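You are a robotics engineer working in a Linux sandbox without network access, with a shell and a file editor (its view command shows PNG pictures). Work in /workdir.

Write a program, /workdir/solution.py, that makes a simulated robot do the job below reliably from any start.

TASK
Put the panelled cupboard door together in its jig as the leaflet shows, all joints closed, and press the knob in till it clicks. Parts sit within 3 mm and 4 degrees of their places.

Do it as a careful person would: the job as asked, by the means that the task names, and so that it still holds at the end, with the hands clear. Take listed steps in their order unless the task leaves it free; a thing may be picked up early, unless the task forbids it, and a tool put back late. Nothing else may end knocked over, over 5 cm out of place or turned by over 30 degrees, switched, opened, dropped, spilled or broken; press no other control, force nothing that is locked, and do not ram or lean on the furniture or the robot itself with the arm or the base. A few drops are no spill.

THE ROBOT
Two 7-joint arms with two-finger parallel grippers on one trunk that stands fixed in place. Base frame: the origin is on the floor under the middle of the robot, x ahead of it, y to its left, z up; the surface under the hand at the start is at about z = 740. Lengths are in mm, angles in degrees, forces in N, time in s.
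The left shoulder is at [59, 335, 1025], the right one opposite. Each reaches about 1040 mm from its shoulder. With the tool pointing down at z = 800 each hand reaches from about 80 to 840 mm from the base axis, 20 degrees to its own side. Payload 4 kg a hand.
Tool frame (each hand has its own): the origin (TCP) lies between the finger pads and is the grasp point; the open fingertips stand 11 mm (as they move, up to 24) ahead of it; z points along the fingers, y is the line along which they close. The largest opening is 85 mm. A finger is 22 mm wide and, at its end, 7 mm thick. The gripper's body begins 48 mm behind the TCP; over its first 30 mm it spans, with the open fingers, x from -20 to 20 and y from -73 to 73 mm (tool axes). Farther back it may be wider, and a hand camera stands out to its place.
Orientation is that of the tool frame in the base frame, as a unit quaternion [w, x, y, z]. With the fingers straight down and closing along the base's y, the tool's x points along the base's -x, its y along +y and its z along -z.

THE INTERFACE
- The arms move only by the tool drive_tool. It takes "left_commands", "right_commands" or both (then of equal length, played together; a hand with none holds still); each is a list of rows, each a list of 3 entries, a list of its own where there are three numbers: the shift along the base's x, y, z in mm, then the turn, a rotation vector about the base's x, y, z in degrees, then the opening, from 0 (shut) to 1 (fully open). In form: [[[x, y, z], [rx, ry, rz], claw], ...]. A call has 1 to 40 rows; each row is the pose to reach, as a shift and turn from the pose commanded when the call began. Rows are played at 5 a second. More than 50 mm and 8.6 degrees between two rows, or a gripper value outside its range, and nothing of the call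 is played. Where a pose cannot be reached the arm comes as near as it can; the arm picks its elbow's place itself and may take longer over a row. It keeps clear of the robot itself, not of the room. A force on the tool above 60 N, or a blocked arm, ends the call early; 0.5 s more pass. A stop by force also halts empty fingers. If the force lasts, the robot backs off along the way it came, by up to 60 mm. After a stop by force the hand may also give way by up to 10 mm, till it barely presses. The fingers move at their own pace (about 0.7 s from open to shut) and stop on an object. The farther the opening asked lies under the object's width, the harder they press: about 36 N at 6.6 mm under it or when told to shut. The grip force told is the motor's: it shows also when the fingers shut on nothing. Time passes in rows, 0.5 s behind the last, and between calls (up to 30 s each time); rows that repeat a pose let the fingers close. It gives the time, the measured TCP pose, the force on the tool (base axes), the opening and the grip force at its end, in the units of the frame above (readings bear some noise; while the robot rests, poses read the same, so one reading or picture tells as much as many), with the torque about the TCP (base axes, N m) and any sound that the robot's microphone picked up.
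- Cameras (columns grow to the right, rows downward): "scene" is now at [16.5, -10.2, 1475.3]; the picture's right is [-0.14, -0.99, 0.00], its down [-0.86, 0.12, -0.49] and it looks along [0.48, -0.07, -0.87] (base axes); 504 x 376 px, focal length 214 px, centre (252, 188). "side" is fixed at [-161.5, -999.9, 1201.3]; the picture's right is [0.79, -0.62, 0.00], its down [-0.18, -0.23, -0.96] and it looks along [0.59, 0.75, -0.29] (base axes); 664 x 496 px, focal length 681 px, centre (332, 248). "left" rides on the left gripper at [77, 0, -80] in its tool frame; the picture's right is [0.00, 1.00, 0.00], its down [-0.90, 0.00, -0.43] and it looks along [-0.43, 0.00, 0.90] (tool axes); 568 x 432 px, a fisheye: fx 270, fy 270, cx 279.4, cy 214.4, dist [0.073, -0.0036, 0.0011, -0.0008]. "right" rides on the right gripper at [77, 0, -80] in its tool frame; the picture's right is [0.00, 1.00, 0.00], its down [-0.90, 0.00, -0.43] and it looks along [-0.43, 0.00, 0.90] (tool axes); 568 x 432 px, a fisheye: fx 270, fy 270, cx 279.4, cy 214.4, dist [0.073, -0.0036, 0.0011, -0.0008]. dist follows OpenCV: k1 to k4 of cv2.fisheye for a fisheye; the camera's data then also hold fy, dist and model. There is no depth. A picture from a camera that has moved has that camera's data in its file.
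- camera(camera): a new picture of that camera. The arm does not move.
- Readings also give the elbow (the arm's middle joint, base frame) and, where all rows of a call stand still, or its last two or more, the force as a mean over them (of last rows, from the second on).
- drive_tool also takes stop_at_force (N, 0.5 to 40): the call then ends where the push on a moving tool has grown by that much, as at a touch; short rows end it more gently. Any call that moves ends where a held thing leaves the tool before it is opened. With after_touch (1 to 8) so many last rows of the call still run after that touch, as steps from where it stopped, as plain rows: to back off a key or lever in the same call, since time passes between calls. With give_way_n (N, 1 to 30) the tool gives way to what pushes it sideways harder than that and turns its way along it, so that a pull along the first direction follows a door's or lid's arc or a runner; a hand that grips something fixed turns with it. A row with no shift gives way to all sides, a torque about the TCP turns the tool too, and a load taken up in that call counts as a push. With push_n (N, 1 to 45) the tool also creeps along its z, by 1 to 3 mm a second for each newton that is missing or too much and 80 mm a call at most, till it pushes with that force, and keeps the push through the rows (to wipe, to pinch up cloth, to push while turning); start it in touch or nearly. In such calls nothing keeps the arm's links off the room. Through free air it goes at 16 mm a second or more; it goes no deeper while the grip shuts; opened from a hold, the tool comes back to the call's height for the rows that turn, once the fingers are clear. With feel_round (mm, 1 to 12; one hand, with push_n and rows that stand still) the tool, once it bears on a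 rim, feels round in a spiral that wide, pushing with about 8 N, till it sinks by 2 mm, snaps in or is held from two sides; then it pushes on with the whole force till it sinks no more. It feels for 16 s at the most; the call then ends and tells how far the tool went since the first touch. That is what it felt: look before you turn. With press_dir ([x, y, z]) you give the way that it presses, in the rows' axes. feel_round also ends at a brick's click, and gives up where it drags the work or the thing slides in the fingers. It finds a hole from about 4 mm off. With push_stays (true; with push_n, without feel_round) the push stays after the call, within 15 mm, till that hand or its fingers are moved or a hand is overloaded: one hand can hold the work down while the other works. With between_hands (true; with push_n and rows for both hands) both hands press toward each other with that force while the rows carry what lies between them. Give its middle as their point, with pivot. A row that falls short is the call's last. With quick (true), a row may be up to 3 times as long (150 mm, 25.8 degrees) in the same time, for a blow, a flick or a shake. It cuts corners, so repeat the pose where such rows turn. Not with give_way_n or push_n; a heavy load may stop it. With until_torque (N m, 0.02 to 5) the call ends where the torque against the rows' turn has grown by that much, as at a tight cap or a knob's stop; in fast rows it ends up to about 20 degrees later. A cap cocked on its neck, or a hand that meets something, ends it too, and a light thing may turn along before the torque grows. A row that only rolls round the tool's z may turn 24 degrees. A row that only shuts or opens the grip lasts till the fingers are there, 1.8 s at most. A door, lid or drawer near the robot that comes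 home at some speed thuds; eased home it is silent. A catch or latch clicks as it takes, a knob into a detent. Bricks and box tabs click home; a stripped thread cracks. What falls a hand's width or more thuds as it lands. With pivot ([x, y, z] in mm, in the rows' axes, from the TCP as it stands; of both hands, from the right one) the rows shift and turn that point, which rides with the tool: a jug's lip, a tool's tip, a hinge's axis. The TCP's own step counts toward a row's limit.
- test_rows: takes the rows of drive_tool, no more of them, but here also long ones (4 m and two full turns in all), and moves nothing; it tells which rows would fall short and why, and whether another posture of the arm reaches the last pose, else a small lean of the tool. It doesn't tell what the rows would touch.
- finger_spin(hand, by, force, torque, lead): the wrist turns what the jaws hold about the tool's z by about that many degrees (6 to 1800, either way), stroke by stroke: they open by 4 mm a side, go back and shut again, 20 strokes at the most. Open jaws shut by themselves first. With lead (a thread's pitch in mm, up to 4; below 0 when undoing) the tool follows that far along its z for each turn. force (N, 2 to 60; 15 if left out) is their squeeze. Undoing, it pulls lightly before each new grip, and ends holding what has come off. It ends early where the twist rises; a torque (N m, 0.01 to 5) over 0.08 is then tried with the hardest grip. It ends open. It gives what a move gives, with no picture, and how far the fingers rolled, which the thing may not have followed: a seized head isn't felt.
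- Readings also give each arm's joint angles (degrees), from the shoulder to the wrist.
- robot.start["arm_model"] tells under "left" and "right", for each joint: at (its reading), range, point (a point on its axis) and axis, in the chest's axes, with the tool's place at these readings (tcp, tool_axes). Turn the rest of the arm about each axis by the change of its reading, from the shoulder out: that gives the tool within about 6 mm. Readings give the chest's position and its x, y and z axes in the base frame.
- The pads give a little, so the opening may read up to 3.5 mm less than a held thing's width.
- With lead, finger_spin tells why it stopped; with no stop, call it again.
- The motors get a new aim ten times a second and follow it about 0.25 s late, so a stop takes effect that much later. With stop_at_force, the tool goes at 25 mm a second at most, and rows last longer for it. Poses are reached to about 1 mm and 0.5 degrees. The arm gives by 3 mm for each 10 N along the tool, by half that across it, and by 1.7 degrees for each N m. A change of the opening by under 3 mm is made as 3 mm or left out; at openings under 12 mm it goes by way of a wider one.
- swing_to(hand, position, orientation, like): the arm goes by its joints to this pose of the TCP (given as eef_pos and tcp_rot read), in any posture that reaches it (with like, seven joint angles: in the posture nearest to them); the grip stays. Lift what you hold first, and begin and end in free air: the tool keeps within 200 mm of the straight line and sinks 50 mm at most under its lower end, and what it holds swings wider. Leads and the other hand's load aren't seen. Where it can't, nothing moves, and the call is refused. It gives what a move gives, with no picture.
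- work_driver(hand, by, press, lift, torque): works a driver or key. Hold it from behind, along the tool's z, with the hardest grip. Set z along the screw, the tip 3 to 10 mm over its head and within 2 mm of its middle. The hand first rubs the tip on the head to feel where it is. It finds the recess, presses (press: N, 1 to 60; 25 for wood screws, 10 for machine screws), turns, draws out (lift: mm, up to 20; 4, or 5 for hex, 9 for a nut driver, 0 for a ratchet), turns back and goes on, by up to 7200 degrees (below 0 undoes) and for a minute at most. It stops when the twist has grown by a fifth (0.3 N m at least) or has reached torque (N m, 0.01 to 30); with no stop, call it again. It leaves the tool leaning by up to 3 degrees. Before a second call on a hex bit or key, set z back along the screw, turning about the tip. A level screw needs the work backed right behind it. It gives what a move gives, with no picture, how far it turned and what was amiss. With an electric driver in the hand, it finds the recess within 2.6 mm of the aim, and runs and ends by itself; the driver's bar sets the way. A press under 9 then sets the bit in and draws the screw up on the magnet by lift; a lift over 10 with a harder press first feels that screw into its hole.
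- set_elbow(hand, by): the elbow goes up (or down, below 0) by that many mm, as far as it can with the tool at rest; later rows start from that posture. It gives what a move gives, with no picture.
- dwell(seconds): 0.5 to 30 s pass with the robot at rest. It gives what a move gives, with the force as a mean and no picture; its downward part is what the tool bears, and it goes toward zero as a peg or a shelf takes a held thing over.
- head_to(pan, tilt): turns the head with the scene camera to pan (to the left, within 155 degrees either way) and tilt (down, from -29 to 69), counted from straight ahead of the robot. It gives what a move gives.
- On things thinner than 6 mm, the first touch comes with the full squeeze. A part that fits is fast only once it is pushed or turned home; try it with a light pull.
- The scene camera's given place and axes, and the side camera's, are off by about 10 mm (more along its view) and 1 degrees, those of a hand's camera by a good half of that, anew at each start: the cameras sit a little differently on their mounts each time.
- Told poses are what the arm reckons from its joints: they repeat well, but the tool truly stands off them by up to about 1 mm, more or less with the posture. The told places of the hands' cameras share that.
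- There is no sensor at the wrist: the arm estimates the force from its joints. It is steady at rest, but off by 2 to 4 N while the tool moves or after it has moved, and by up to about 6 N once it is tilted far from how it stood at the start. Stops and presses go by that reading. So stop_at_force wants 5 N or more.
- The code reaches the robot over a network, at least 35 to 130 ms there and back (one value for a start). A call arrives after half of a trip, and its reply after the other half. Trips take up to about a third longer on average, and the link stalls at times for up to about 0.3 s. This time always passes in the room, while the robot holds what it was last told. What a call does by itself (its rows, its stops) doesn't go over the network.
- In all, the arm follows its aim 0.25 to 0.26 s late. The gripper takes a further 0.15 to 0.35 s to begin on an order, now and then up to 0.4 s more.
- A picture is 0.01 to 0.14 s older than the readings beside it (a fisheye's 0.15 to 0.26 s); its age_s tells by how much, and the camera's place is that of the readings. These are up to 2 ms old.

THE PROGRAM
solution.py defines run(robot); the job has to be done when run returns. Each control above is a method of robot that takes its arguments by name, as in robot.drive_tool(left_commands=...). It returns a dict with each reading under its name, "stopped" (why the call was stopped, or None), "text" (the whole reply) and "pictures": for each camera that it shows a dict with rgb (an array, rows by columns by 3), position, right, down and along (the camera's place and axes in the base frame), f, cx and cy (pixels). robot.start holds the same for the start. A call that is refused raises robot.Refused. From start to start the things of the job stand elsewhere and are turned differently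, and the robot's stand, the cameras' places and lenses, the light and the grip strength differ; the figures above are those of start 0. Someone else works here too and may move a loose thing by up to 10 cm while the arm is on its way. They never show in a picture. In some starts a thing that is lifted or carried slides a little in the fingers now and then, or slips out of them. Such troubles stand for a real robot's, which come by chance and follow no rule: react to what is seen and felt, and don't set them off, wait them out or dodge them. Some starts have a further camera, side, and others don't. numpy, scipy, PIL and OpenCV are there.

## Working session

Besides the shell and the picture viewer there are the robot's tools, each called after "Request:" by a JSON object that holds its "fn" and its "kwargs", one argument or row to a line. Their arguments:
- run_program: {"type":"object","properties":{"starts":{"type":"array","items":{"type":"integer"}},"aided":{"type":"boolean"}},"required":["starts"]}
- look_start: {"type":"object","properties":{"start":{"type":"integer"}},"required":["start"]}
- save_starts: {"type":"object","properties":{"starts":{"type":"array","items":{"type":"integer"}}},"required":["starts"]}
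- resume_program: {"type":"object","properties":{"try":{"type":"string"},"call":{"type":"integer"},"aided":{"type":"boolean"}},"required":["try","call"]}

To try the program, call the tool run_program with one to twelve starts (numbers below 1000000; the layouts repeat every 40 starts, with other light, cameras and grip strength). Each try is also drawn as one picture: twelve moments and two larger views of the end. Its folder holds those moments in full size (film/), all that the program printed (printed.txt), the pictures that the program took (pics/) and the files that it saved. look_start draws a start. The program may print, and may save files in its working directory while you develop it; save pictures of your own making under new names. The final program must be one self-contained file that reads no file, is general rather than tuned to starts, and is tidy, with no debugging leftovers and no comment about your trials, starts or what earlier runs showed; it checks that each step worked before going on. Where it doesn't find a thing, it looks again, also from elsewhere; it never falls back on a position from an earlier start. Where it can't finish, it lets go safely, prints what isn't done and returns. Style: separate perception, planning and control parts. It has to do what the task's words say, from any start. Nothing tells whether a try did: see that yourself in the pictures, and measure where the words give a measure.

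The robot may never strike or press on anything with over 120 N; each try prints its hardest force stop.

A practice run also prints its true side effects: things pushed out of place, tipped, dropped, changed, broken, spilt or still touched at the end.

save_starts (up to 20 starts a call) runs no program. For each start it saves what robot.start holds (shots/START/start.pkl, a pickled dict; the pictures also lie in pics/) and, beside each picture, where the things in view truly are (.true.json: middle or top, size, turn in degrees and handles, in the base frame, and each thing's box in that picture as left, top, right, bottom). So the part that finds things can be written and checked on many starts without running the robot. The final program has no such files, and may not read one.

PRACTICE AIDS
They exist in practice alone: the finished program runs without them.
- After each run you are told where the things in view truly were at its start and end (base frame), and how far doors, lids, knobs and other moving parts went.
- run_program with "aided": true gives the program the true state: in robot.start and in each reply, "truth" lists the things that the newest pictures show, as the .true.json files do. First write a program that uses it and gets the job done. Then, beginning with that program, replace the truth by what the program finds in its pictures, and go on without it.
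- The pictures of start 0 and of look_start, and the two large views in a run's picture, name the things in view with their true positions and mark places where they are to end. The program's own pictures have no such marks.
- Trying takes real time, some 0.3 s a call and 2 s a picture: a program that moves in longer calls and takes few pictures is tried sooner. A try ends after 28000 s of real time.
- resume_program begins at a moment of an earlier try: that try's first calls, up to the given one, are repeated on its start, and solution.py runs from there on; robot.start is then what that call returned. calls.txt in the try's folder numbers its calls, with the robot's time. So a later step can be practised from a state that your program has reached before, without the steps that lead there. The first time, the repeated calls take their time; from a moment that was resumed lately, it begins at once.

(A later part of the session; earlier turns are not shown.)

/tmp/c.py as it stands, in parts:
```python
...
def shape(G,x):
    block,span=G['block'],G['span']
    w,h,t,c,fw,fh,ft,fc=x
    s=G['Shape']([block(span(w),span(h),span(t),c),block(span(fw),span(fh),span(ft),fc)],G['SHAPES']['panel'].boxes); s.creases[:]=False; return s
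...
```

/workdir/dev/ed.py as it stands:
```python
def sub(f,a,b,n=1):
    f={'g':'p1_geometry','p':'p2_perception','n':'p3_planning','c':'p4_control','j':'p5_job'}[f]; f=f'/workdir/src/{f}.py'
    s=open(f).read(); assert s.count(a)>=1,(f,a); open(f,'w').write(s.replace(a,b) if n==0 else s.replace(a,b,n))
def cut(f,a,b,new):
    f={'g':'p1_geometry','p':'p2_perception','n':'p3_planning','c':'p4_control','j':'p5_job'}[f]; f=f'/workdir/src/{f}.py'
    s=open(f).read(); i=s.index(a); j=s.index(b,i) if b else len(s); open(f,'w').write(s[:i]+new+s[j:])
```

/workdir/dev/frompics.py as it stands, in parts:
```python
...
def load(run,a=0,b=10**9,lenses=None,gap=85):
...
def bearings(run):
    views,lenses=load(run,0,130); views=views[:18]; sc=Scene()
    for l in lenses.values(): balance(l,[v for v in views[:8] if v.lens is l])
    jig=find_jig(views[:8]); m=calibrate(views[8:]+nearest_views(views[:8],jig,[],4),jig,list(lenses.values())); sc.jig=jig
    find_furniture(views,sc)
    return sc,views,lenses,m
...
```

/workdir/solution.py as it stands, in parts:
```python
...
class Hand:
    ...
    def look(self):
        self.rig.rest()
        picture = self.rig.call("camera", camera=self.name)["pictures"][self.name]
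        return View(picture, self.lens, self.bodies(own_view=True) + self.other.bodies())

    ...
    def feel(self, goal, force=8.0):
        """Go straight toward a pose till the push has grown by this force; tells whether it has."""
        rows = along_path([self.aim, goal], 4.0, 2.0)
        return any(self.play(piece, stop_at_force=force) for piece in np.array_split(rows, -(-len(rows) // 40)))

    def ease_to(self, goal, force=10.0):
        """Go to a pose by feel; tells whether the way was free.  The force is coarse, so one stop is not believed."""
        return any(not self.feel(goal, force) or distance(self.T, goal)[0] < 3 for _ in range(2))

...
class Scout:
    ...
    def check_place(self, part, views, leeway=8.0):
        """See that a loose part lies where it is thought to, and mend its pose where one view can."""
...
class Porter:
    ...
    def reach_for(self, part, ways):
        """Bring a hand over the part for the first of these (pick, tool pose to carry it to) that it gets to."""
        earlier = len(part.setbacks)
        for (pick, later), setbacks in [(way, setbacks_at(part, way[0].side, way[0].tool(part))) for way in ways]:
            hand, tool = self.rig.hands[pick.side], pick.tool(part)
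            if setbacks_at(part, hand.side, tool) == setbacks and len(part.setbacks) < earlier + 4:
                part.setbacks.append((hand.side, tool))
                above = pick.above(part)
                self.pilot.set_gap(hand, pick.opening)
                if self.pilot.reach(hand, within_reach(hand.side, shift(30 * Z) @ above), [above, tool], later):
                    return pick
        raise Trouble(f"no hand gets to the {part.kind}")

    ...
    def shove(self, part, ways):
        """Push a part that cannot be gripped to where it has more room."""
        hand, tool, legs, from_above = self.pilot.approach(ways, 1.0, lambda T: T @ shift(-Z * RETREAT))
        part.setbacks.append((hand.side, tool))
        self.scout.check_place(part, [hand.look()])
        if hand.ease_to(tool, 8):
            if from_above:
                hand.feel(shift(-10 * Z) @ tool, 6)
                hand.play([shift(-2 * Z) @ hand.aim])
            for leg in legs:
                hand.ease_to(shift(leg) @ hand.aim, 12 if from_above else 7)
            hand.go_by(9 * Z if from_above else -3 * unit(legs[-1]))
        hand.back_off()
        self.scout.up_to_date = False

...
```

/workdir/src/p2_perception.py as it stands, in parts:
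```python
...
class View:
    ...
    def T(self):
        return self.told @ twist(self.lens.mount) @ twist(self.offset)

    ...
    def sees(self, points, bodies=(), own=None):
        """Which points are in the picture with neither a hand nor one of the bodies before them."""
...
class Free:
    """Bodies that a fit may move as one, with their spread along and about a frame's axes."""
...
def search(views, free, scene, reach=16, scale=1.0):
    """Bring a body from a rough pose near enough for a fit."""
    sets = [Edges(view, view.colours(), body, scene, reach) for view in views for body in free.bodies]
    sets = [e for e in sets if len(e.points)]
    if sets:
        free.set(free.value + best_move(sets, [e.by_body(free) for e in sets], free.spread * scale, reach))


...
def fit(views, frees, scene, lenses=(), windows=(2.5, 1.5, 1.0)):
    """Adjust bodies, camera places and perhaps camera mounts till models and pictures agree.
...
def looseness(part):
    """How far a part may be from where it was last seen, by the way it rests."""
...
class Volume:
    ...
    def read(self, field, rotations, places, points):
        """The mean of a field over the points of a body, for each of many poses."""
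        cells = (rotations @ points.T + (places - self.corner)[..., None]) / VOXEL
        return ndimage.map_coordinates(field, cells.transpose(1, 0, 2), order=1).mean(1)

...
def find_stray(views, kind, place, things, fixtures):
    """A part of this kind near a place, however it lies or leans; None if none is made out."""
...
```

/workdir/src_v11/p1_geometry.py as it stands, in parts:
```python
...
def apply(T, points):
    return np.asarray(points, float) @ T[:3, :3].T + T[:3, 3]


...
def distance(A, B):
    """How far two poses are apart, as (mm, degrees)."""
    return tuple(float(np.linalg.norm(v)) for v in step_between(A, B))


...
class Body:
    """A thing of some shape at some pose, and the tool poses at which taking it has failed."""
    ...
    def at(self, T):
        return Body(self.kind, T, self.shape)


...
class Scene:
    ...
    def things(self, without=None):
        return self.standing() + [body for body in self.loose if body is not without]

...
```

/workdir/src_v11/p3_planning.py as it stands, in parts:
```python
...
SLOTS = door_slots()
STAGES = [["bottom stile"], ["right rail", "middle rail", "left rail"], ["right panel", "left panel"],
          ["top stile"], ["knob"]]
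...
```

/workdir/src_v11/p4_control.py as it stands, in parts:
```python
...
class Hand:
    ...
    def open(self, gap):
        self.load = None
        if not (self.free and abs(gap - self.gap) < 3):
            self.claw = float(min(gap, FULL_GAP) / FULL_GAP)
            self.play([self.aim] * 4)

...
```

Request:
{"fn": "run_program", "kwargs": {
  "starts": [288,313,316,317,319,320,325,328,331,334,337,340]
}}

```text
start 288: the program ran to its end; ended at 2677 s after 1421 calls; force stops 0; side effects: none; picture: runs/040_start288/film.png
truly, at the start (base frame, mm): plain oak stile middle [640.0, 387.0, 750.0], turned -11.0 degrees; drilled oak stile middle [587.0, 280.0, 750.0], turned -3.0 degrees; oak end rail middle [815.0, 88.0, 750.0], turned 5.0 degrees; oak end rail middle [533.0, -222.0, 750.0], turned 106.0 degrees; oak double grooved rail middle [505.0, 49.0, 750.0], turned 167.0 degrees; raised ash panel middle [663.0, -215.0, 808.0], turned -90.0 degrees; raised ash panel middle [733.0, -215.0, 808.0], turned -90.0 degrees; turned walnut knob middle [594.0, -72.0, 751.0], turned -170.0 degrees; yellow duster middle [623.0, -397.0, 765.0], its own corners [[500.0, -454.0, 761.0], [452.0, -389.0, 761.0], [748.0, -337.0, 774.0], [795.0, -409.0, 761.0]], 37% lying open; polished walnut board middle [623.0, -397.0, 750.0], turned -90.0 degrees
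truly, at the end (base frame, mm): plain oak stile middle [668.0, 60.0, 770.0], turned -90.0 degrees; drilled oak stile middle [587.0, 280.0, 750.0], turned -3.0 degrees; oak end rail middle [667.0, 191.0, 843.0], turned -90.0 degrees; oak end rail middle [668.0, -73.0, 843.0], turned 90.0 degrees; oak double grooved rail middle [668.0, 59.0, 843.0], turned 90.0 degrees; raised ash panel middle [668.0, -7.0, 842.0], turned -90.0 degrees; raised ash panel middle [776.0, 95.0, 751.0], turned 153.0 degrees; turned walnut knob middle [471.0, -108.0, 751.0], turned -164.0 degrees; yellow duster middle [623.0, -397.0, 765.0], its own corners [[500.0, -454.0, 761.0], [452.0, -389.0, 761.0], [748.0, -337.0, 774.0], [795.0, -409.0, 761.0]], 37% lying open; polished walnut board middle [623.0, -397.0, 750.0], turned -90.0 degrees
Looking again, since the plain stile is not where it should be.
Looking again, since the panel slipped out of the right hand.
Looking again, since no end rail can be found.
Looking again, since the left hand did not get through (it fell short).
Looking again, since the panel is not where it should be.
Looking again, since the panel is not where it should be.
Looking again, since the panel is not where it should be.
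Looking again, since the panel is not where it should be.
Looking again, since the panel is not where it should be.
Looking again, since the panel is not where it should be.
Looking again, since the panel is not where it should be.
Looking again, since no panel can be taken.
Looking again, since no panel can be taken.
Giving up, since no panel can be taken.
Not done: left panel, top stile, knob.

start 313: the program ran to its end; ended at 896 s after 545 calls; force stops 0; side effects: none; picture: runs/040_start313/film.png
truly, at the start (base frame, mm): plain oak stile middle [486.0, 383.0, 750.0], turned -6.0 degrees; drilled oak stile middle [695.0, 111.0, 750.0], turned 99.0 degrees; oak end rail middle [464.0, 177.0, 750.0], turned -14.0 degrees; oak end rail middle [390.0, -184.0, 750.0], turned -91.0 degrees; oak double grooved rail middle [734.0, -157.0, 750.0], turned 4.0 degrees; raised ash panel middle [563.0, -215.0, 808.0], turned -90.0 degrees; raised ash panel middle [633.0, -215.0, 808.0], turned -90.0 degrees; turned walnut knob middle [474.0, -124.0, 751.0], turned -125.0 degrees; yellow duster middle [523.0, -397.0, 765.0], its own corners [[400.0, -454.0, 761.0], [352.0, -388.0, 761.0], [648.0, -337.0, 774.0], [695.0, -409.0, 761.0]], 37% lying open; polished walnut board middle [523.0, -397.0, 750.0], turned -90.0 degrees; leaflet middle [887.0, 90.0, 953.0], turned -90.0 degrees
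truly, at the end (base frame, mm): plain oak stile middle [568.0, 60.0, 770.0], turned 90.0 degrees; drilled oak stile middle [568.0, 60.0, 916.0], turned 90.0 degrees; oak end rail middle [568.0, -71.0, 843.0], turned 90.0 degrees; oak end rail middle [567.0, 193.0, 843.0], turned -89.0 degrees; oak double grooved rail middle [568.0, 60.0, 843.0], turned 91.0 degrees; raised ash panel middle [568.0, 126.0, 842.0], turned -89.0 degrees; raised ash panel middle [568.0, -6.0, 842.0], turned -90.0 degrees; turned walnut knob middle [548.0, 126.0, 919.0], turned -90.0 degrees; yellow duster middle [523.0, -397.0, 765.0], its own corners [[400.0, -454.0, 761.0], [352.0, -388.0, 761.0], [648.0, -337.0, 774.0], [695.0, -409.0, 761.0]], 37% lying open; polished walnut board middle [523.0, -397.0, 750.0], turned -90.0 degrees
The door is together and its knob is in.

start 316: the program ran to its end; ended at 1144 s after 665 calls; force stops 0; side effects: none; picture: runs/040_start316/film.png
truly, at the start (base frame, mm): plain oak stile middle [572.0, 364.0, 750.0], turned 180.0 degrees; drilled oak stile middle [706.0, 281.0, 750.0], turned -10.0 degrees; oak end rail middle [481.0, -42.0, 750.0], turned -37.0 degrees; oak end rail middle [502.0, -264.0, 750.0], turned -80.0 degrees; oak double grooved rail middle [554.0, -151.0, 750.0], turned -92.0 degrees; raised ash panel middle [663.0, -215.0, 808.0], turned -90.0 degrees; raised ash panel middle [733.0, -215.0, 808.0], turned -90.0 degrees; turned walnut knob middle [551.0, 142.0, 761.0], turned -38.0 degrees; yellow duster middle [623.0, -397.0, 765.0], its own corners [[500.0, -454.0, 761.0], [452.0, -388.0, 761.0], [748.0, -337.0, 774.0], [795.0, -409.0, 761.0]], 37% lying open; polished walnut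 board middle [623.0, -397.0, 750.0], turned -90.0 degrees
truly, at the end (base frame, mm): plain oak stile middle [668.0, 60.0, 770.0], turned -90.0 degrees; drilled oak stile middle [668.0, 60.0, 916.0], turned 90.0 degrees; oak end rail middle [668.0, -72.0, 843.0], turned 89.0 degrees; oak end rail middle [669.0, 192.0, 843.0], turned -90.0 degrees; oak double grooved rail middle [668.0, 60.0, 843.0], turned 90.0 degrees; raised ash panel middle [668.0, -7.0, 842.0], turned -91.0 degrees; raised ash panel middle [668.0, 126.0, 842.0], turned -91.0 degrees; turned walnut knob middle [649.0, 126.0, 919.0], turned 90.0 degrees; yellow duster middle [623.0, -397.0, 765.0], its own corners [[500.0, -454.0, 761.0], [452.0, -388.0, 761.0], [748.0, -337.0, 774.0], [795.0, -409.0, 761.0]], 37% lying open; polished walnut board middle [623.0, -397.0, 750.0], turned -90.0 degrees
Looking again, since the end rail slipped out of the left hand.
The door is together and its knob is in.

start 317: the program ran to its end; ended at 1010 s after 614 calls; force stops 0; side effects: none; picture: runs/040_start317/film.png
truly, at the start (base frame, mm): plain oak stile middle [611.0, 285.0, 750.0], turned -25.0 degrees; drilled oak stile middle [564.0, 147.0, 750.0], turned -4.0 degrees; oak end rail middle [479.0, -201.0, 750.0], turned 99.0 degrees; oak end rail middle [488.0, -329.0, 750.0], turned 104.0 degrees; oak double grooved rail middle [462.0, -77.0, 750.0], turned 97.0 degrees; raised ash panel middle [613.0, -365.0, 808.0], turned -90.0 degrees; raised ash panel middle [683.0, -365.0, 808.0], turned -90.0 degrees; turned walnut knob middle [693.0, 64.0, 751.0], turned -84.0 degrees; yellow duster middle [573.0, -547.0, 765.0], its own corners [[450.0, -604.0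, 761.0], [402.0, -538.0, 761.0], [698.0, -487.0, 774.0], [745.0, -559.0, 761.0]], 37% lying open; polished walnut board middle [573.0, -547.0, 750.0], turned -90.0 degrees
truly, at the end (base frame, mm): plain oak stile middle [618.0, -90.0, 770.0], turned -90.0 degrees; drilled oak stile middle [618.0, -90.0, 916.0], turned 90.0 degrees; oak end rail middle [618.0, -222.0, 843.0], turned 90.0 degrees; oak end rail middle [617.0, 42.0, 843.0], turned -90.0 degrees; oak double grooved rail middle [618.0, -90.0, 843.0], turned -90.0 degrees; raised ash panel middle [618.0, -24.0, 842.0], turned -89.0 degrees; raised ash panel middle [618.0, -157.0, 842.0], turned -90.0 degrees; turned walnut knob middle [598.0, -24.0, 919.0], turned -90.0 degrees; yellow duster middle [573.0, -547.0, 765.0], its own corners [[450.0, -604.0, 761.0], [402.0, -538.0, 761.0], [698.0, -487.0, 774.0], [745.0, -559.0, 761.0]], 37% lying open; polished walnut board middle [573.0, -547.0, 750.0], turned -90.0 degrees
Looking again, since the drilled stile is not where it should be.
The door is together and its knob is in.

start 319: the program ran to its end; ended at 1173 s after 708 calls; force stops 0; side effects: none; picture: runs/040_start319/film.png
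truly, at the start (base frame, mm): plain oak stile middle [537.0, 293.0, 750.0], turned 168.0 degrees; drilled oak stile middle [578.0, 187.0, 750.0], turned 1.0 degrees; oak end rail middle [389.0, -198.0, 750.0], turned -85.0 degrees; oak end rail middle [408.0, -90.0, 750.0], turned -105.0 degrees; oak double grooved rail middle [450.0, -311.0, 750.0], turned 35.0 degrees; raised ash panel middle [563.0, -315.0, 808.0], turned -90.0 degrees; raised ash panel middle [633.0, -315.0, 808.0], turned -90.0 degrees; turned walnut knob middle [433.0, -2.0, 751.0], turned 87.0 degrees; yellow duster middle [523.0, -497.0, 765.0], its own corners [[400.0, -554.0, 761.0], [352.0, -488.0, 761.0], [648.0, -437.0, 774.0], [695.0, -509.0, 761.0]], 37% lying open; polished walnut board middle [523.0, -497.0, 750.0], turned -90.0 degrees; leaflet middle [881.0, 8.0, 953.0], turned -89.0 degrees
truly, at the end (base frame, mm): plain oak stile middle [568.0, -40.0, 770.0], turned -90.0 degrees; drilled oak stile middle [568.0, -40.0, 916.0], turned 90.0 degrees; oak end rail middle [568.0, 92.0, 843.0], turned -90.0 degrees; oak end rail middle [568.0, -172.0, 843.0], turned 90.0 degrees; oak double grooved rail middle [568.0, -40.0, 843.0], turned -90.0 degrees; raised ash panel middle [568.0, 25.0, 842.0], turned -90.0 degrees; raised ash panel middle [568.0, -107.0, 842.0], turned -90.0 degrees; turned walnut knob middle [549.0, 26.0, 919.0], turned -90.0 degrees; yellow duster middle [523.0, -497.0, 765.0], its own corners [[400.0, -554.0, 761.0], [352.0, -488.0, 761.0], [648.0, -437.0, 774.0], [695.0, -509.0, 761.0]], 37% lying open; polished walnut board middle [523.0, -497.0, 750.0], turned -90.0 degrees
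Looking again, since the drilled stile slipped out of the left hand.
Looking again, since the drilled stile slipped out of the left hand.
The door is together and its knob is in.

start 320: the program ran to its end; ended at 970 s after 588 calls; force stops 0; side effects: none; picture: runs/040_start320/film.png
truly, at the start (base frame, mm): plain oak stile middle [618.0, 327.0, 750.0], turned -4.0 degrees; drilled oak stile middle [503.0, 203.0, 750.0], turned -16.0 degrees; oak end rail middle [449.0, -24.0, 750.0], turned -102.0 degrees; oak end rail middle [471.0, -351.0, 750.0], turned 112.0 degrees; oak double grooved rail middle [466.0, -152.0, 750.0], turned -149.0 degrees; raised ash panel middle [613.0, -315.0, 808.0], turned -90.0 degrees; raised ash panel middle [683.0, -315.0, 808.0], turned -90.0 degrees; turned walnut knob middle [373.0, -135.0, 751.0], turned -102.0 degrees; yellow duster middle [573.0, -497.0, 765.0], its own corners [[450.0, -554.0, 761.0], [402.0, -489.0, 761.0], [698.0, -437.0, 774.0], [745.0, -509.0, 761.0]], 37% lying open; polished walnut board middle [573.0, -497.0, 750.0], turned -90.0 degrees
truly, at the end (base frame, mm): plain oak stile middle [618.0, -40.0, 770.0], turned -90.0 degrees; drilled oak stile middle [619.0, -39.0, 916.0], turned 90.0 degrees; oak end rail middle [618.0, -172.0, 843.0], turned 90.0 degrees; oak end rail middle [618.0, 92.0, 843.0], turned -90.0 degrees; oak double grooved rail middle [618.0, -40.0, 843.0], turned -90.0 degrees; raised ash panel middle [618.0, 26.0, 842.0], turned 90.0 degrees; raised ash panel middle [618.0, -106.0, 842.0], turned -90.0 degrees; turned walnut knob middle [599.0, 27.0, 919.0], turned -90.0 degrees; yellow duster middle [573.0, -497.0, 765.0], its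 own corners [[450.0, -554.0, 761.0], [402.0, -489.0, 761.0], [698.0, -437.0, 774.0], [745.0, -509.0, 761.0]], 37% lying open; polished walnut board middle [573.0, -497.0, 750.0], turned -90.0 degrees
Looking again, since the fingers did not get hold of the drilled stile.
The door is together and its knob is in.

start 325: the program ran to its end; ended at 921 s after 583 calls; force stops 0; side effects: none; picture: runs/040_start325/film.png
truly, at the start (base frame, mm): plain oak stile middle [634.0, 306.0, 750.0], turned -174.0 degrees; drilled oak stile middle [602.0, 222.0, 750.0], turned -177.0 degrees; oak end rail middle [461.0, -234.0, 750.0], turned 70.0 degrees; oak end rail middle [489.0, -329.0, 750.0], turned -102.0 degrees; oak double grooved rail middle [454.0, -112.0, 750.0], turned -132.0 degrees; raised ash panel middle [613.0, -315.0, 808.0], turned -90.0 degrees; raised ash panel middle [683.0, -315.0, 808.0], turned -90.0 degrees; turned walnut knob middle [437.0, 118.0, 751.0], turned -56.0 degrees; yellow duster middle [573.0, -497.0, 765.0], its own corners [[450.0, -554.0, 761.0], [402.0, -488.0, 761.0], [698.0, -437.0, 774.0], [745.0, -509.0, 761.0]], 37% lying open; polished walnut board middle [573.0, -497.0, 750.0], turned -90.0 degrees
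truly, at the end (base frame, mm): plain oak stile middle [618.0, -39.0, 770.0], turned 90.0 degrees; drilled oak stile middle [618.0, -39.0, 916.0], turned 90.0 degrees; oak end rail middle [618.0, -171.0, 843.0], turned 90.0 degrees; oak end rail middle [618.0, 93.0, 843.0], turned -90.0 degrees; oak double grooved rail middle [618.0, -39.0, 843.0], turned -90.0 degrees; raised ash panel middle [618.0, 27.0, 842.0], turned 91.0 degrees; raised ash panel middle [618.0, -104.0, 842.0], turned -89.0 degrees; turned walnut knob middle [599.0, 27.0, 919.0], turned -90.0 degrees; yellow duster middle [573.0, -497.0, 765.0], its own corners [[450.0, -554.0, 761.0], [402.0, -488.0, 761.0], [698.0, -437.0, 774.0], [745.0, -509.0, 761.0]], 37% lying open; polished walnut board middle [573.0, -497.0, 750.0], turned -90.0 degrees
Looking again, since the stile is not where it should be.
The door is together and its knob is in.

start 328: the program ran to its end; ended at 1150 s after 707 calls; force stops 0; side effects: none; picture: runs/040_start328/film.png
truly, at the start (base frame, mm): plain oak stile middle [640.0, 387.0, 750.0], turned -11.0 degrees; drilled oak stile middle [587.0, 280.0, 750.0], turned -3.0 degrees; oak end rail middle [815.0, 88.0, 750.0], turned 5.0 degrees; oak end rail middle [533.0, -222.0, 750.0], turned 106.0 degrees; oak double grooved rail middle [505.0, 49.0, 750.0], turned 167.0 degrees; raised ash panel middle [663.0, -215.0, 808.0], turned -90.0 degrees; raised ash panel middle [733.0, -215.0, 808.0], turned -90.0 degrees; turned walnut knob middle [594.0, -72.0, 751.0], turned -170.0 degrees; yellow duster middle [623.0, -397.0, 765.0], its own corners [[500.0, -454.0, 761.0], [452.0, -389.0, 761.0], [748.0, -337.0, 774.0], [795.0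, -409.0, 761.0]], 37% lying open; polished walnut board middle [623.0, -397.0, 750.0], turned -90.0 degrees
truly, at the end (base frame, mm): plain oak stile middle [668.0, 60.0, 770.0], turned -90.0 degrees; drilled oak stile middle [669.0, 60.0, 916.0], turned 90.0 degrees; oak end rail middle [668.0, 192.0, 843.0], turned -90.0 degrees; oak end rail middle [669.0, -72.0, 843.0], turned 90.0 degrees; oak double grooved rail middle [668.0, 60.0, 843.0], turned 90.0 degrees; raised ash panel middle [668.0, 127.0, 842.0], turned -90.0 degrees; raised ash panel middle [668.0, -7.0, 842.0], turned -90.0 degrees; turned walnut knob middle [649.0, 126.0, 919.0], turned -90.0 degrees; yellow duster middle [623.0, -397.0, 765.0], its own corners [[500.0, -454.0, 761.0], [452.0, -389.0, 761.0], [748.0, -337.0, 774.0], [795.0, -409.0, 761.0]], 37% lying open; polished walnut board middle [623.0, -397.0, 750.0], turned -90.0 degrees
Looking again, since the end rail slipped out of the right hand.
The door is together and its knob is in.

start 331: the program ran to its end; ended at 953 s after 565 calls; force stops 0; side effects: none; picture: runs/040_start331/film.png
truly, at the start (base frame, mm): plain oak stile middle [567.0, 331.0, 750.0], turned -8.0 degrees; drilled oak stile middle [565.0, 223.0, 750.0], turned 177.0 degrees; oak end rail middle [431.0, -99.0, 750.0], turned 173.0 degrees; oak end rail middle [430.0, -299.0, 750.0], turned -100.0 degrees; oak double grooved rail middle [448.0, -227.0, 750.0], turned -93.0 degrees; raised ash panel middle [563.0, -265.0, 808.0], turned -90.0 degrees; raised ash panel middle [633.0, -265.0, 808.0], turned -90.0 degrees; turned walnut knob middle [636.0, 4.0, 751.0], turned -93.0 degrees; yellow duster middle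 [523.0, -447.0, 765.0], its own corners [[400.0, -504.0, 761.0], [352.0, -438.0, 761.0], [648.0, -387.0, 774.0], [695.0, -459.0, 761.0]], 37% lying open; polished walnut board middle [523.0, -447.0, 750.0], turned -90.0 degrees
truly, at the end (base frame, mm): plain oak stile middle [568.0, 10.0, 770.0], turned -90.0 degrees; drilled oak stile middle [568.0, 9.0, 916.0], turned 90.0 degrees; oak end rail middle [568.0, -123.0, 843.0], turned 89.0 degrees; oak end rail middle [569.0, 141.0, 843.0], turned -90.0 degrees; oak double grooved rail middle [568.0, 10.0, 843.0], turned -90.0 degrees; raised ash panel middle [568.0, 76.0, 842.0], turned 89.0 degrees; raised ash panel middle [568.0, -55.0, 842.0], turned -91.0 degrees; turned walnut knob middle [549.0, 75.0, 919.0], turned -90.0 degrees; yellow duster middle [523.0, -447.0, 765.0], its own corners [[400.0, -504.0, 761.0], [352.0, -438.0, 761.0], [648.0, -387.0, 774.0], [695.0, -459.0, 761.0]], 37% lying open; polished walnut board middle [523.0, -447.0, 750.0], turned -90.0 degrees
The door is together and its knob is in.

start 334: the program ran to its end; ended at 930 s after 605 calls; force stops 0; side effects: none; picture: runs/040_start334/film.png
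truly, at the start (base frame, mm): plain oak stile middle [641.0, 339.0, 750.0], turned -5.0 degrees; drilled oak stile middle [680.0, 253.0, 750.0], turned -5.0 degrees; oak end rail middle [528.0, -63.0, 750.0], turned -70.0 degrees; oak end rail middle [844.0, -285.0, 750.0], turned -175.0 degrees; oak double grooved rail middle [516.0, -196.0, 750.0], turned -73.0 degrees; raised ash panel middle [663.0, -265.0, 808.0], turned -90.0 degrees; raised ash panel middle [733.0, -265.0, 808.0], turned -90.0 degrees; turned walnut knob middle [735.0, -27.0, 751.0], turned 168.0 degrees; yellow duster middle [623.0, -447.0, 765.0], its own corners [[500.0, -504.0, 761.0], [452.0, -438.0, 761.0], [748.0, -387.0, 774.0], [795.0, -459.0, 761.0]], 37% lying open; polished walnut board middle [623.0, -447.0, 750.0], turned -90.0 degrees
truly, at the end (base frame, mm): plain oak stile middle [668.0, 10.0, 770.0], turned -90.0 degrees; drilled oak stile middle [668.0, 10.0, 916.0], turned 90.0 degrees; oak end rail middle [669.0, -122.0, 843.0], turned 91.0 degrees; oak end rail middle [667.0, 142.0, 843.0], turned -89.0 degrees; oak double grooved rail middle [668.0, 10.0, 843.0], turned 91.0 degrees; raised ash panel middle [668.0, 75.0, 842.0], turned -89.0 degrees; raised ash panel middle [668.0, -57.0, 842.0], turned -89.0 degrees; turned walnut knob middle [649.0, 76.0, 919.0], turned -90.0 degrees; yellow duster middle [623.0, -447.0, 765.0], its own corners [[500.0, -504.0, 761.0], [452.0, -438.0, 761.0], [748.0, -387.0, 774.0], [795.0, -459.0, 761.0]], 37% lying open; polished walnut board middle [623.0, -447.0, 750.0], turned -90.0 degrees
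The door is together and its knob is in.

start 337: the program ran to its end; ended at 908 s after 579 calls; force stops 0; side effects: none; picture: runs/040_start337/film.png
truly, at the start (base frame, mm): plain oak stile middle [559.0, 247.0, 750.0], turned -175.0 degrees; drilled oak stile middle [612.0, 132.0, 750.0], turned -5.0 degrees; oak end rail middle [380.0, -9.0, 750.0], turned -173.0 degrees; oak end rail middle [501.0, -249.0, 750.0], turned 6.0 degrees; oak double grooved rail middle [412.0, -268.0, 750.0], turned -18.0 degrees; raised ash panel middle [613.0, -365.0, 808.0], turned -90.0 degrees; raised ash panel middle [683.0, -365.0, 808.0], turned -90.0 degrees; turned walnut knob middle [764.0, -63.0, 751.0], turned 16.0 degrees; yellow duster middle [573.0, -547.0, 765.0], its own corners [[450.0, -604.0, 761.0], [402.0, -538.0, 761.0], [698.0, -487.0, 774.0], [745.0, -559.0, 761.0]], 37% lying open; polished walnut board middle [573.0, -547.0, 750.0], turned -90.0 degrees
truly, at the end (base frame, mm): plain oak stile middle [618.0, -89.0, 770.0], turned -90.0 degrees; drilled oak stile middle [619.0, -89.0, 916.0], turned 90.0 degrees; oak end rail middle [618.0, 43.0, 843.0], turned -90.0 degrees; oak end rail middle [618.0, -221.0, 843.0], turned 90.0 degrees; oak double grooved rail middle [618.0, -89.0, 843.0], turned 90.0 degrees; raised ash panel middle [618.0, -24.0, 842.0], turned -90.0 degrees; raised ash panel middle [618.0, -155.0, 842.0], turned -90.0 degrees; turned walnut knob middle [599.0, -23.0, 919.0], turned 90.0 degrees; yellow duster middle [573.0, -547.0, 765.0], its own corners [[450.0, -604.0, 761.0], [402.0, -538.0, 761.0], [698.0, -487.0, 774.0], [745.0, -559.0, 761.0]], 37% lying open; polished walnut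 board middle [573.0, -547.0, 750.0], turned -90.0 degrees
Looking again, since the rail is not where it should be.
The door is together and its knob is in.

start 340: the program ran to its end; ended at 915 s after 562 calls; force stops 0; side effects: none; picture: runs/040_start340/film.png
truly, at the start (base frame, mm): plain oak stile middle [559.0, 293.0, 750.0], turned 13.0 degrees; drilled oak stile middle [528.0, 180.0, 750.0], turned -1.0 degrees; oak end rail middle [476.0, -198.0, 750.0], turned -91.0 degrees; oak end rail middle [440.0, -97.0, 750.0], turned 46.0 degrees; oak double grooved rail middle [482.0, -319.0, 750.0], turned 130.0 degrees; raised ash panel middle [613.0, -315.0, 808.0], turned -90.0 degrees; raised ash panel middle [683.0, -315.0, 808.0], turned -90.0 degrees; turned walnut knob middle [401.0, 21.0, 751.0], turned 122.0 degrees; yellow duster middle [573.0, -497.0, 765.0], its own corners [[450.0, -554.0, 761.0], [402.0, -488.0, 761.0], [698.0, -437.0, 774.0], [745.0, -509.0, 761.0]], 37% lying open; polished walnut board middle [573.0, -497.0, 750.0], turned -90.0 degrees
truly, at the end (base frame, mm): plain oak stile middle [618.0, -39.0, 770.0], turned 90.0 degrees; drilled oak stile middle [618.0, -39.0, 916.0], turned 90.0 degrees; oak end rail middle [618.0, 93.0, 843.0], turned -90.0 degrees; oak end rail middle [618.0, -171.0, 843.0], turned 90.0 degrees; oak double grooved rail middle [618.0, -39.0, 843.0], turned 90.0 degrees; raised ash panel middle [618.0, 27.0, 842.0], turned 91.0 degrees; raised ash panel middle [618.0, -105.0, 842.0], turned -89.0 degrees; turned walnut knob middle [599.0, 27.0, 919.0], turned -90.0 degrees; yellow duster middle [573.0, -497.0, 765.0], its own corners [[450.0, -554.0,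 761.0], [402.0, -488.0, 761.0], [698.0, -437.0, 774.0], [745.0, -509.0, 761.0]], 37% lying open; polished walnut board middle [573.0, -497.0, 750.0], turned -90.0 degrees
The door is together and its knob is in.
```

```bash
cd /workdir; awk '$4=="camera"{printf "%s ", $1}' runs/040_start288/calls.txt; echo
```

```text
4 7 10 13 17 20 23 26 29 32 38 43 46 52 58 63 66 71 78 82 89 95 100 105 113 119 125 137 140 143 146 151 154 157 160 163 169 180 189 190 200 204 207 208 216 217 225 240 248 259 268 271 272 280 281 291 309 317 320 321 328 329 340 359 369 382 394 397 398 406 407 417 436 439 442 445 450 453 456 459 464 473 479 485 492 499 507 513 522 534 537 544 549 560 568 575 586 590 593 598 605 613 618 624 627 630 635 639 644 650 653 656 659 663 666 669 672 676 680 685 691 694 697 700 704 707 710 713 716 722 736 743 746 747 755 756 767 780 783 786 789 794 797 800 803 808 816 825 831 837 846 861 864 867 870 874 877 880 883 888 896 905 911 917 926 941 944 947 950 954 957 960 963 968 976 985 991 997 1006 1021 1024 1027 1030 1034 1037 1040 1043 1048 1056 1065 1071 1077 1086 1101 1104 1107 1110 1114 1117 1120 1123 1128 1136 1145 1151 1157 1166 1181 1184 1187 1190 1194 1197 1200 1203 1208 1216 1225 1231 1237 1246 1261 1264 1267 1270 1274 1277 1280 1283 1288 1296 1305 1311 1317 1325 1336 1342 1345 1346 1354 1355 1370 1373 1376 1379 1383 1386 1389 1392 1395 1398 1401 1404 1408 1411 1414 1417 
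```

View /workdir/runs/040_start288/film.png

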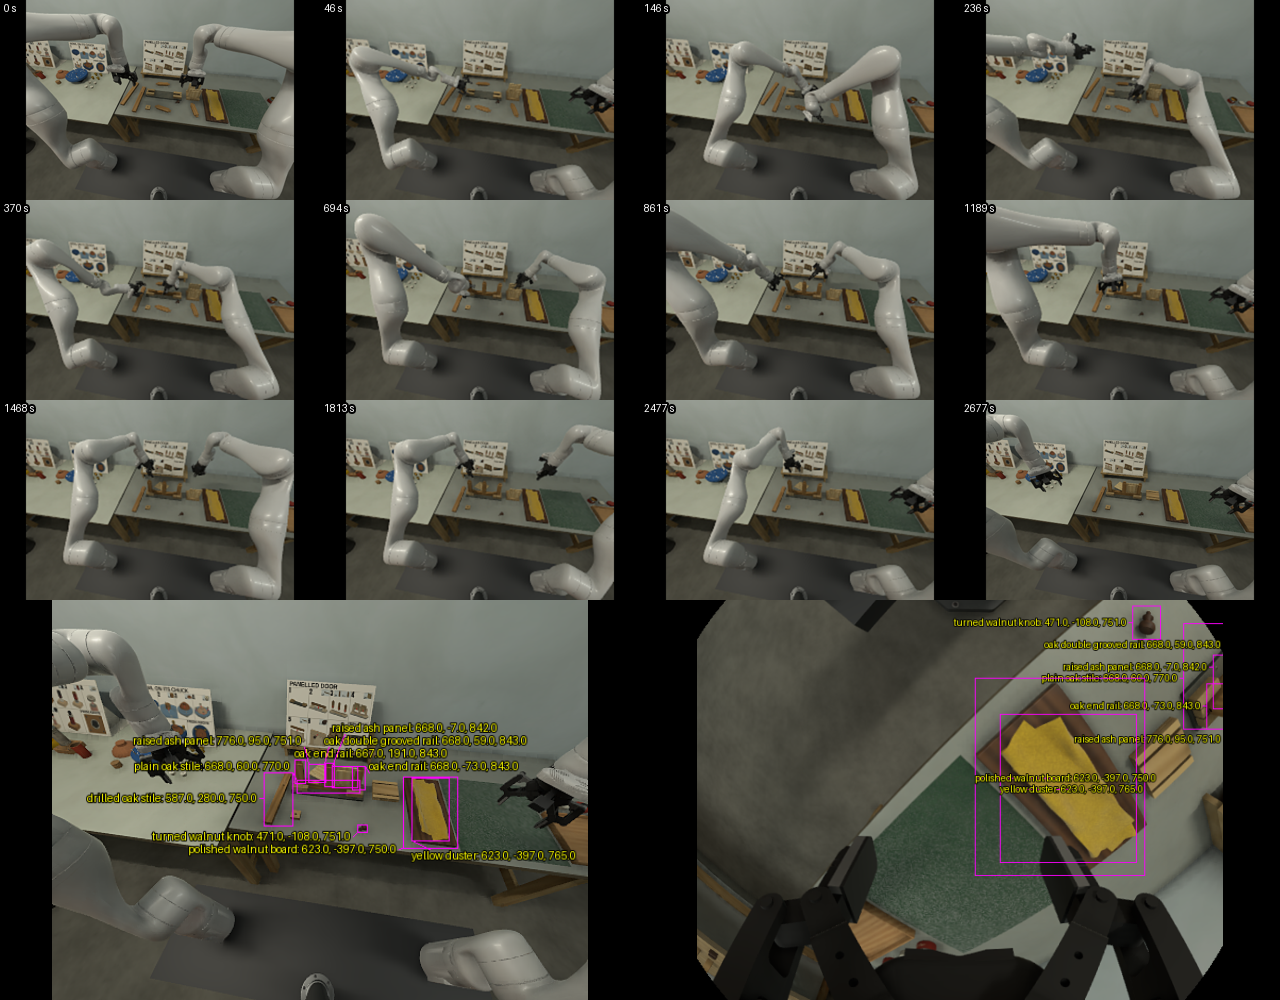

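```bash
cd /workdir; cat > /tmp/pw.py <<'E'
import sys,glob,json,cv2,numpy as np
run=sys.argv[1]; want=eval(sys.argv[2])
cams=[int(l.split()[0]) for l in open(f'/workdir/runs/{run}/calls.txt') if l.split()[3]=='camera']
files=sorted((f for f in glob.glob(f'/workdir/runs/{run}/pics/*.png') if not f.split('/')[-1].startswith('000_')),key=lambda f:int(f.split('/')[-1].split('_')[0]))
ims=[]
for n,f in zip(cams,files):
    if n in want:
        im=cv2.resize(cv2.imread(f),(426,324)); cv2.putText(im,'%d %s'%(n,f.split('_')[-1][0]),(5,20),0,0.7,(0,0,255),2); ims.append(im); j=json.load(open(f[:-3]+'json')); print(n,j['position'],j['along'])
while len(ims)%4: ims.append(np.zeros_like(ims[0]))
cv2.imwrite('/tmp/o.png',np.vstack([np.hstack(ims[i:i+4]) for i in range(0,len(ims),4)]))
E
python /tmp/pw.py 040_start288 "[436,450,767,808,831,846,926,1325]"; sed -n '838,862p;1318,1337p' runs/040_start288/calls.txt | awk '{printf "%s:%s ", $1, substr($4,1,5)}'
```

```text
436 [380.2, -369.7, 1109.5] [0.3921, -0.1802, -0.9021]
450 [379.7, 371.2, 1110.5] [0.3852, 0.1827, -0.9046]
767 [754.6, -83.3, 894.6] [0.2258, 0.4801, -0.8477]
808 [609.5, 128.3, 991.3] [0.7069, -0.0678, -0.7041]
831 [833.9, 181.6, 1028.8] [-0.3486, -0.2657, -0.8988]
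846 [754.5, -83.6, 894.9] [0.2249, 0.4797, -0.8482]
926 [754.6, -83.1, 894.6] [0.2236, 0.4776, -0.8496]
1325 [663.3, -327.2, 971.0] [-0.0019, 0.7601, -0.6498]
838:drive 839:swing 840:swing 841:swing 842:swing 843:test_ 844:drive 845:dwell 846:camer 847:test_ 848:drive 849:swing 850:swing 851:swing 852:swing 853:test_ 854:drive 855:drive 856:swing 857:swing 858:swing 859:swing 860:dwell 861:camer 862:swing 1318:drive 1319:swing 1320:swing 1321:swing 1322:swing 1323:test_ 1324:dwell 1325:camer 1326:drive 1327:drive 1328:drive 1329:drive 1330:drive 1331:swing 1332:swing 1333:test_ 1334:drive 1335:dwell 1336:camer 1337:test_ 
```

View /tmp/o.png

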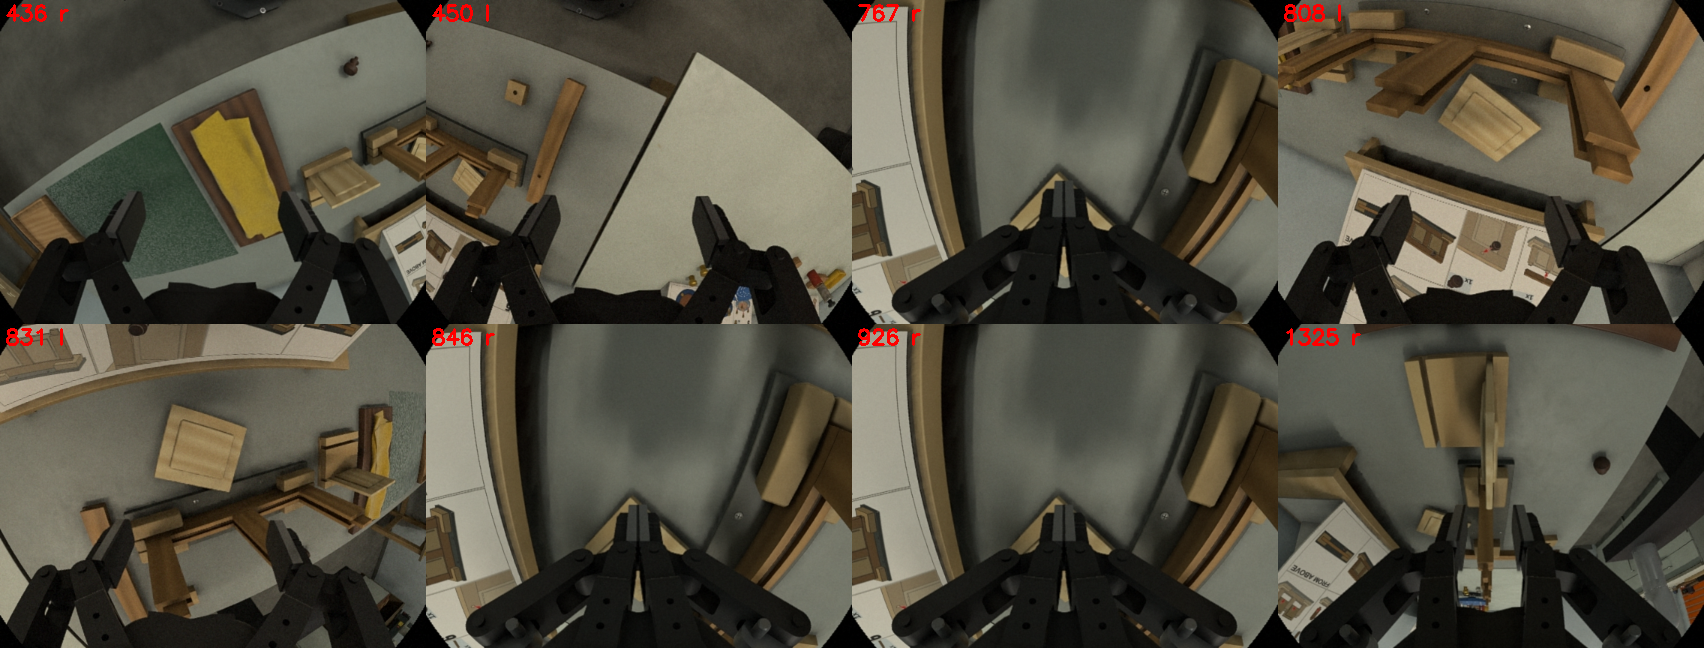

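```bash
cd /workdir; cat > /tmp/f8.py <<'E'
exec(open('/workdir/dev/frompics.py').read())
run='040_start288'
sc,views,lenses,m=bearings(run)
for n in ['bottom stile']+STAGES[1]: sc.door[n]=Body(SLOTS[n].kind,sc.jig.T@SLOTS[n].T)
vs=load(run,780,837,lenses)[0]
p=find_stray(vs,'panel',np.array([776,95,765.]),sc.things(),[]); print(p.position,p.T[:3,2]); sc.loose=[p]
for n in (767,846,926):
    v,=load(run,n,n,lenses,1)[0]; q=p.at(p.T); f=Free(q,looseness(q)); search([v],f,sc.things(p),16); fit([v],[f],sc.things(p))
    print(n,'seen',v.sees(apply(p.T,p.shape.core),sc.things(p)).mean(),'match',f.match,'count',f.count,distance(p.T,q.T))
E
python /tmp/f8.py; grep -h -A3 "SHOVE" runs/0[23]*/log.txt | grep -E "SHOVE|place|TROUBLE" | cut -c1-130 | tail -14
```

```text
[777.6   95.59 751.17] [ 0.08 -0.01  1.  ]
767 seen 0.0 match 0.9999999995263547 count 3 (0.9338380950449059, 0.33140778754451533)
846 seen 0.0 match 0.9999999992767252 count 2 (0.8053568874818504, 0.17011044317359234)
926 seen 0.0 match 0.9999999992795187 count 2 (0.6554713887759094, 0.12757466919492416)
[976] SHOVE knob [497.85 -55.51 750.19]
[984]   place [ 0.04  0.27 -0.01] [ 0.08  0.87 -0.21] match 0.84 90
[215] SHOVE drilled stile [898.31 -60.73 750.  ]
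[224]   place [-0.51  0.52 -0.  ] [ 0.   -0.    0.03] match 0.92 222
[380] SHOVE end rail [ 793.07 -276.58  758.  ]
[388]   place [-0.5  -0.68  0.  ] [-0.    0.   -0.02] match 0.96 133
[427] SHOVE end rail [ 821.48 -275.67  758.  ]
[438]   place [ 0.21 -0.72 -0.  ] [ 0.    0.   -0.02] match 0.95 195
[474] SHOVE end rail [ 821.69 -276.39  758.  ]
[482]   place [ 1.34 -1.3   0.  ] [-0.   -0.    3.05] match 0.71 190
[517] SHOVE end rail [ 823.03 -277.69  758.  ]
[525]   place [1.25 0.2  0.  ] [-0.   -0.    0.24] match 0.75 190
[565] SHOVE end rail [ 842.32 -272.01  758.  ]
[577]   place [ 0.06 -0.62 -0.  ] [-0.    0.   -0.12] match 0.97 190
```

```bash
cd /workdir; python - <<'E'
exec(open('/workdir/dev/ed.py').read())
sub('j','''        """Push a part that cannot be gripped to where it has more room."""''','''        """Push a part that cannot be gripped to where it has more room; one that the shut fingers hide is found by feel."""''')
sub('j','''        part.setbacks.append((hand.side, tool))
        self.scout.check_place(part, [hand.look()])
        if hand.ease_to(tool, 8):''','''        part.setbacks.append((hand.side, tool))
        view = hand.look()
        if view.sees(apply(part.T, part.shape.core), self.scene.things(part)).mean() > 0.3:
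            self.scout.check_place(part, [view])
        if hand.ease_to(tool, 8):''')
E
python dev/build.py final; python -m py_compile solution.py && diff solution.py final_v11.py; rm -rf src_v12; cp -r src src_v12; cp solution.py final_v12.py
```

```text
3033 lines
2622c2622
<         """Push a part that cannot be gripped to where it has more room; one that the shut fingers hide is found by feel."""
---
>         """Push a part that cannot be gripped to where it has more room."""
2625,2627c2625
<         view = hand.look()
<         if view.sees(apply(part.T, part.shape.core), self.scene.things(part)).mean() > 0.3:
<             self.scout.check_place(part, [view])
---
>         self.scout.check_place(part, [hand.look()])
```

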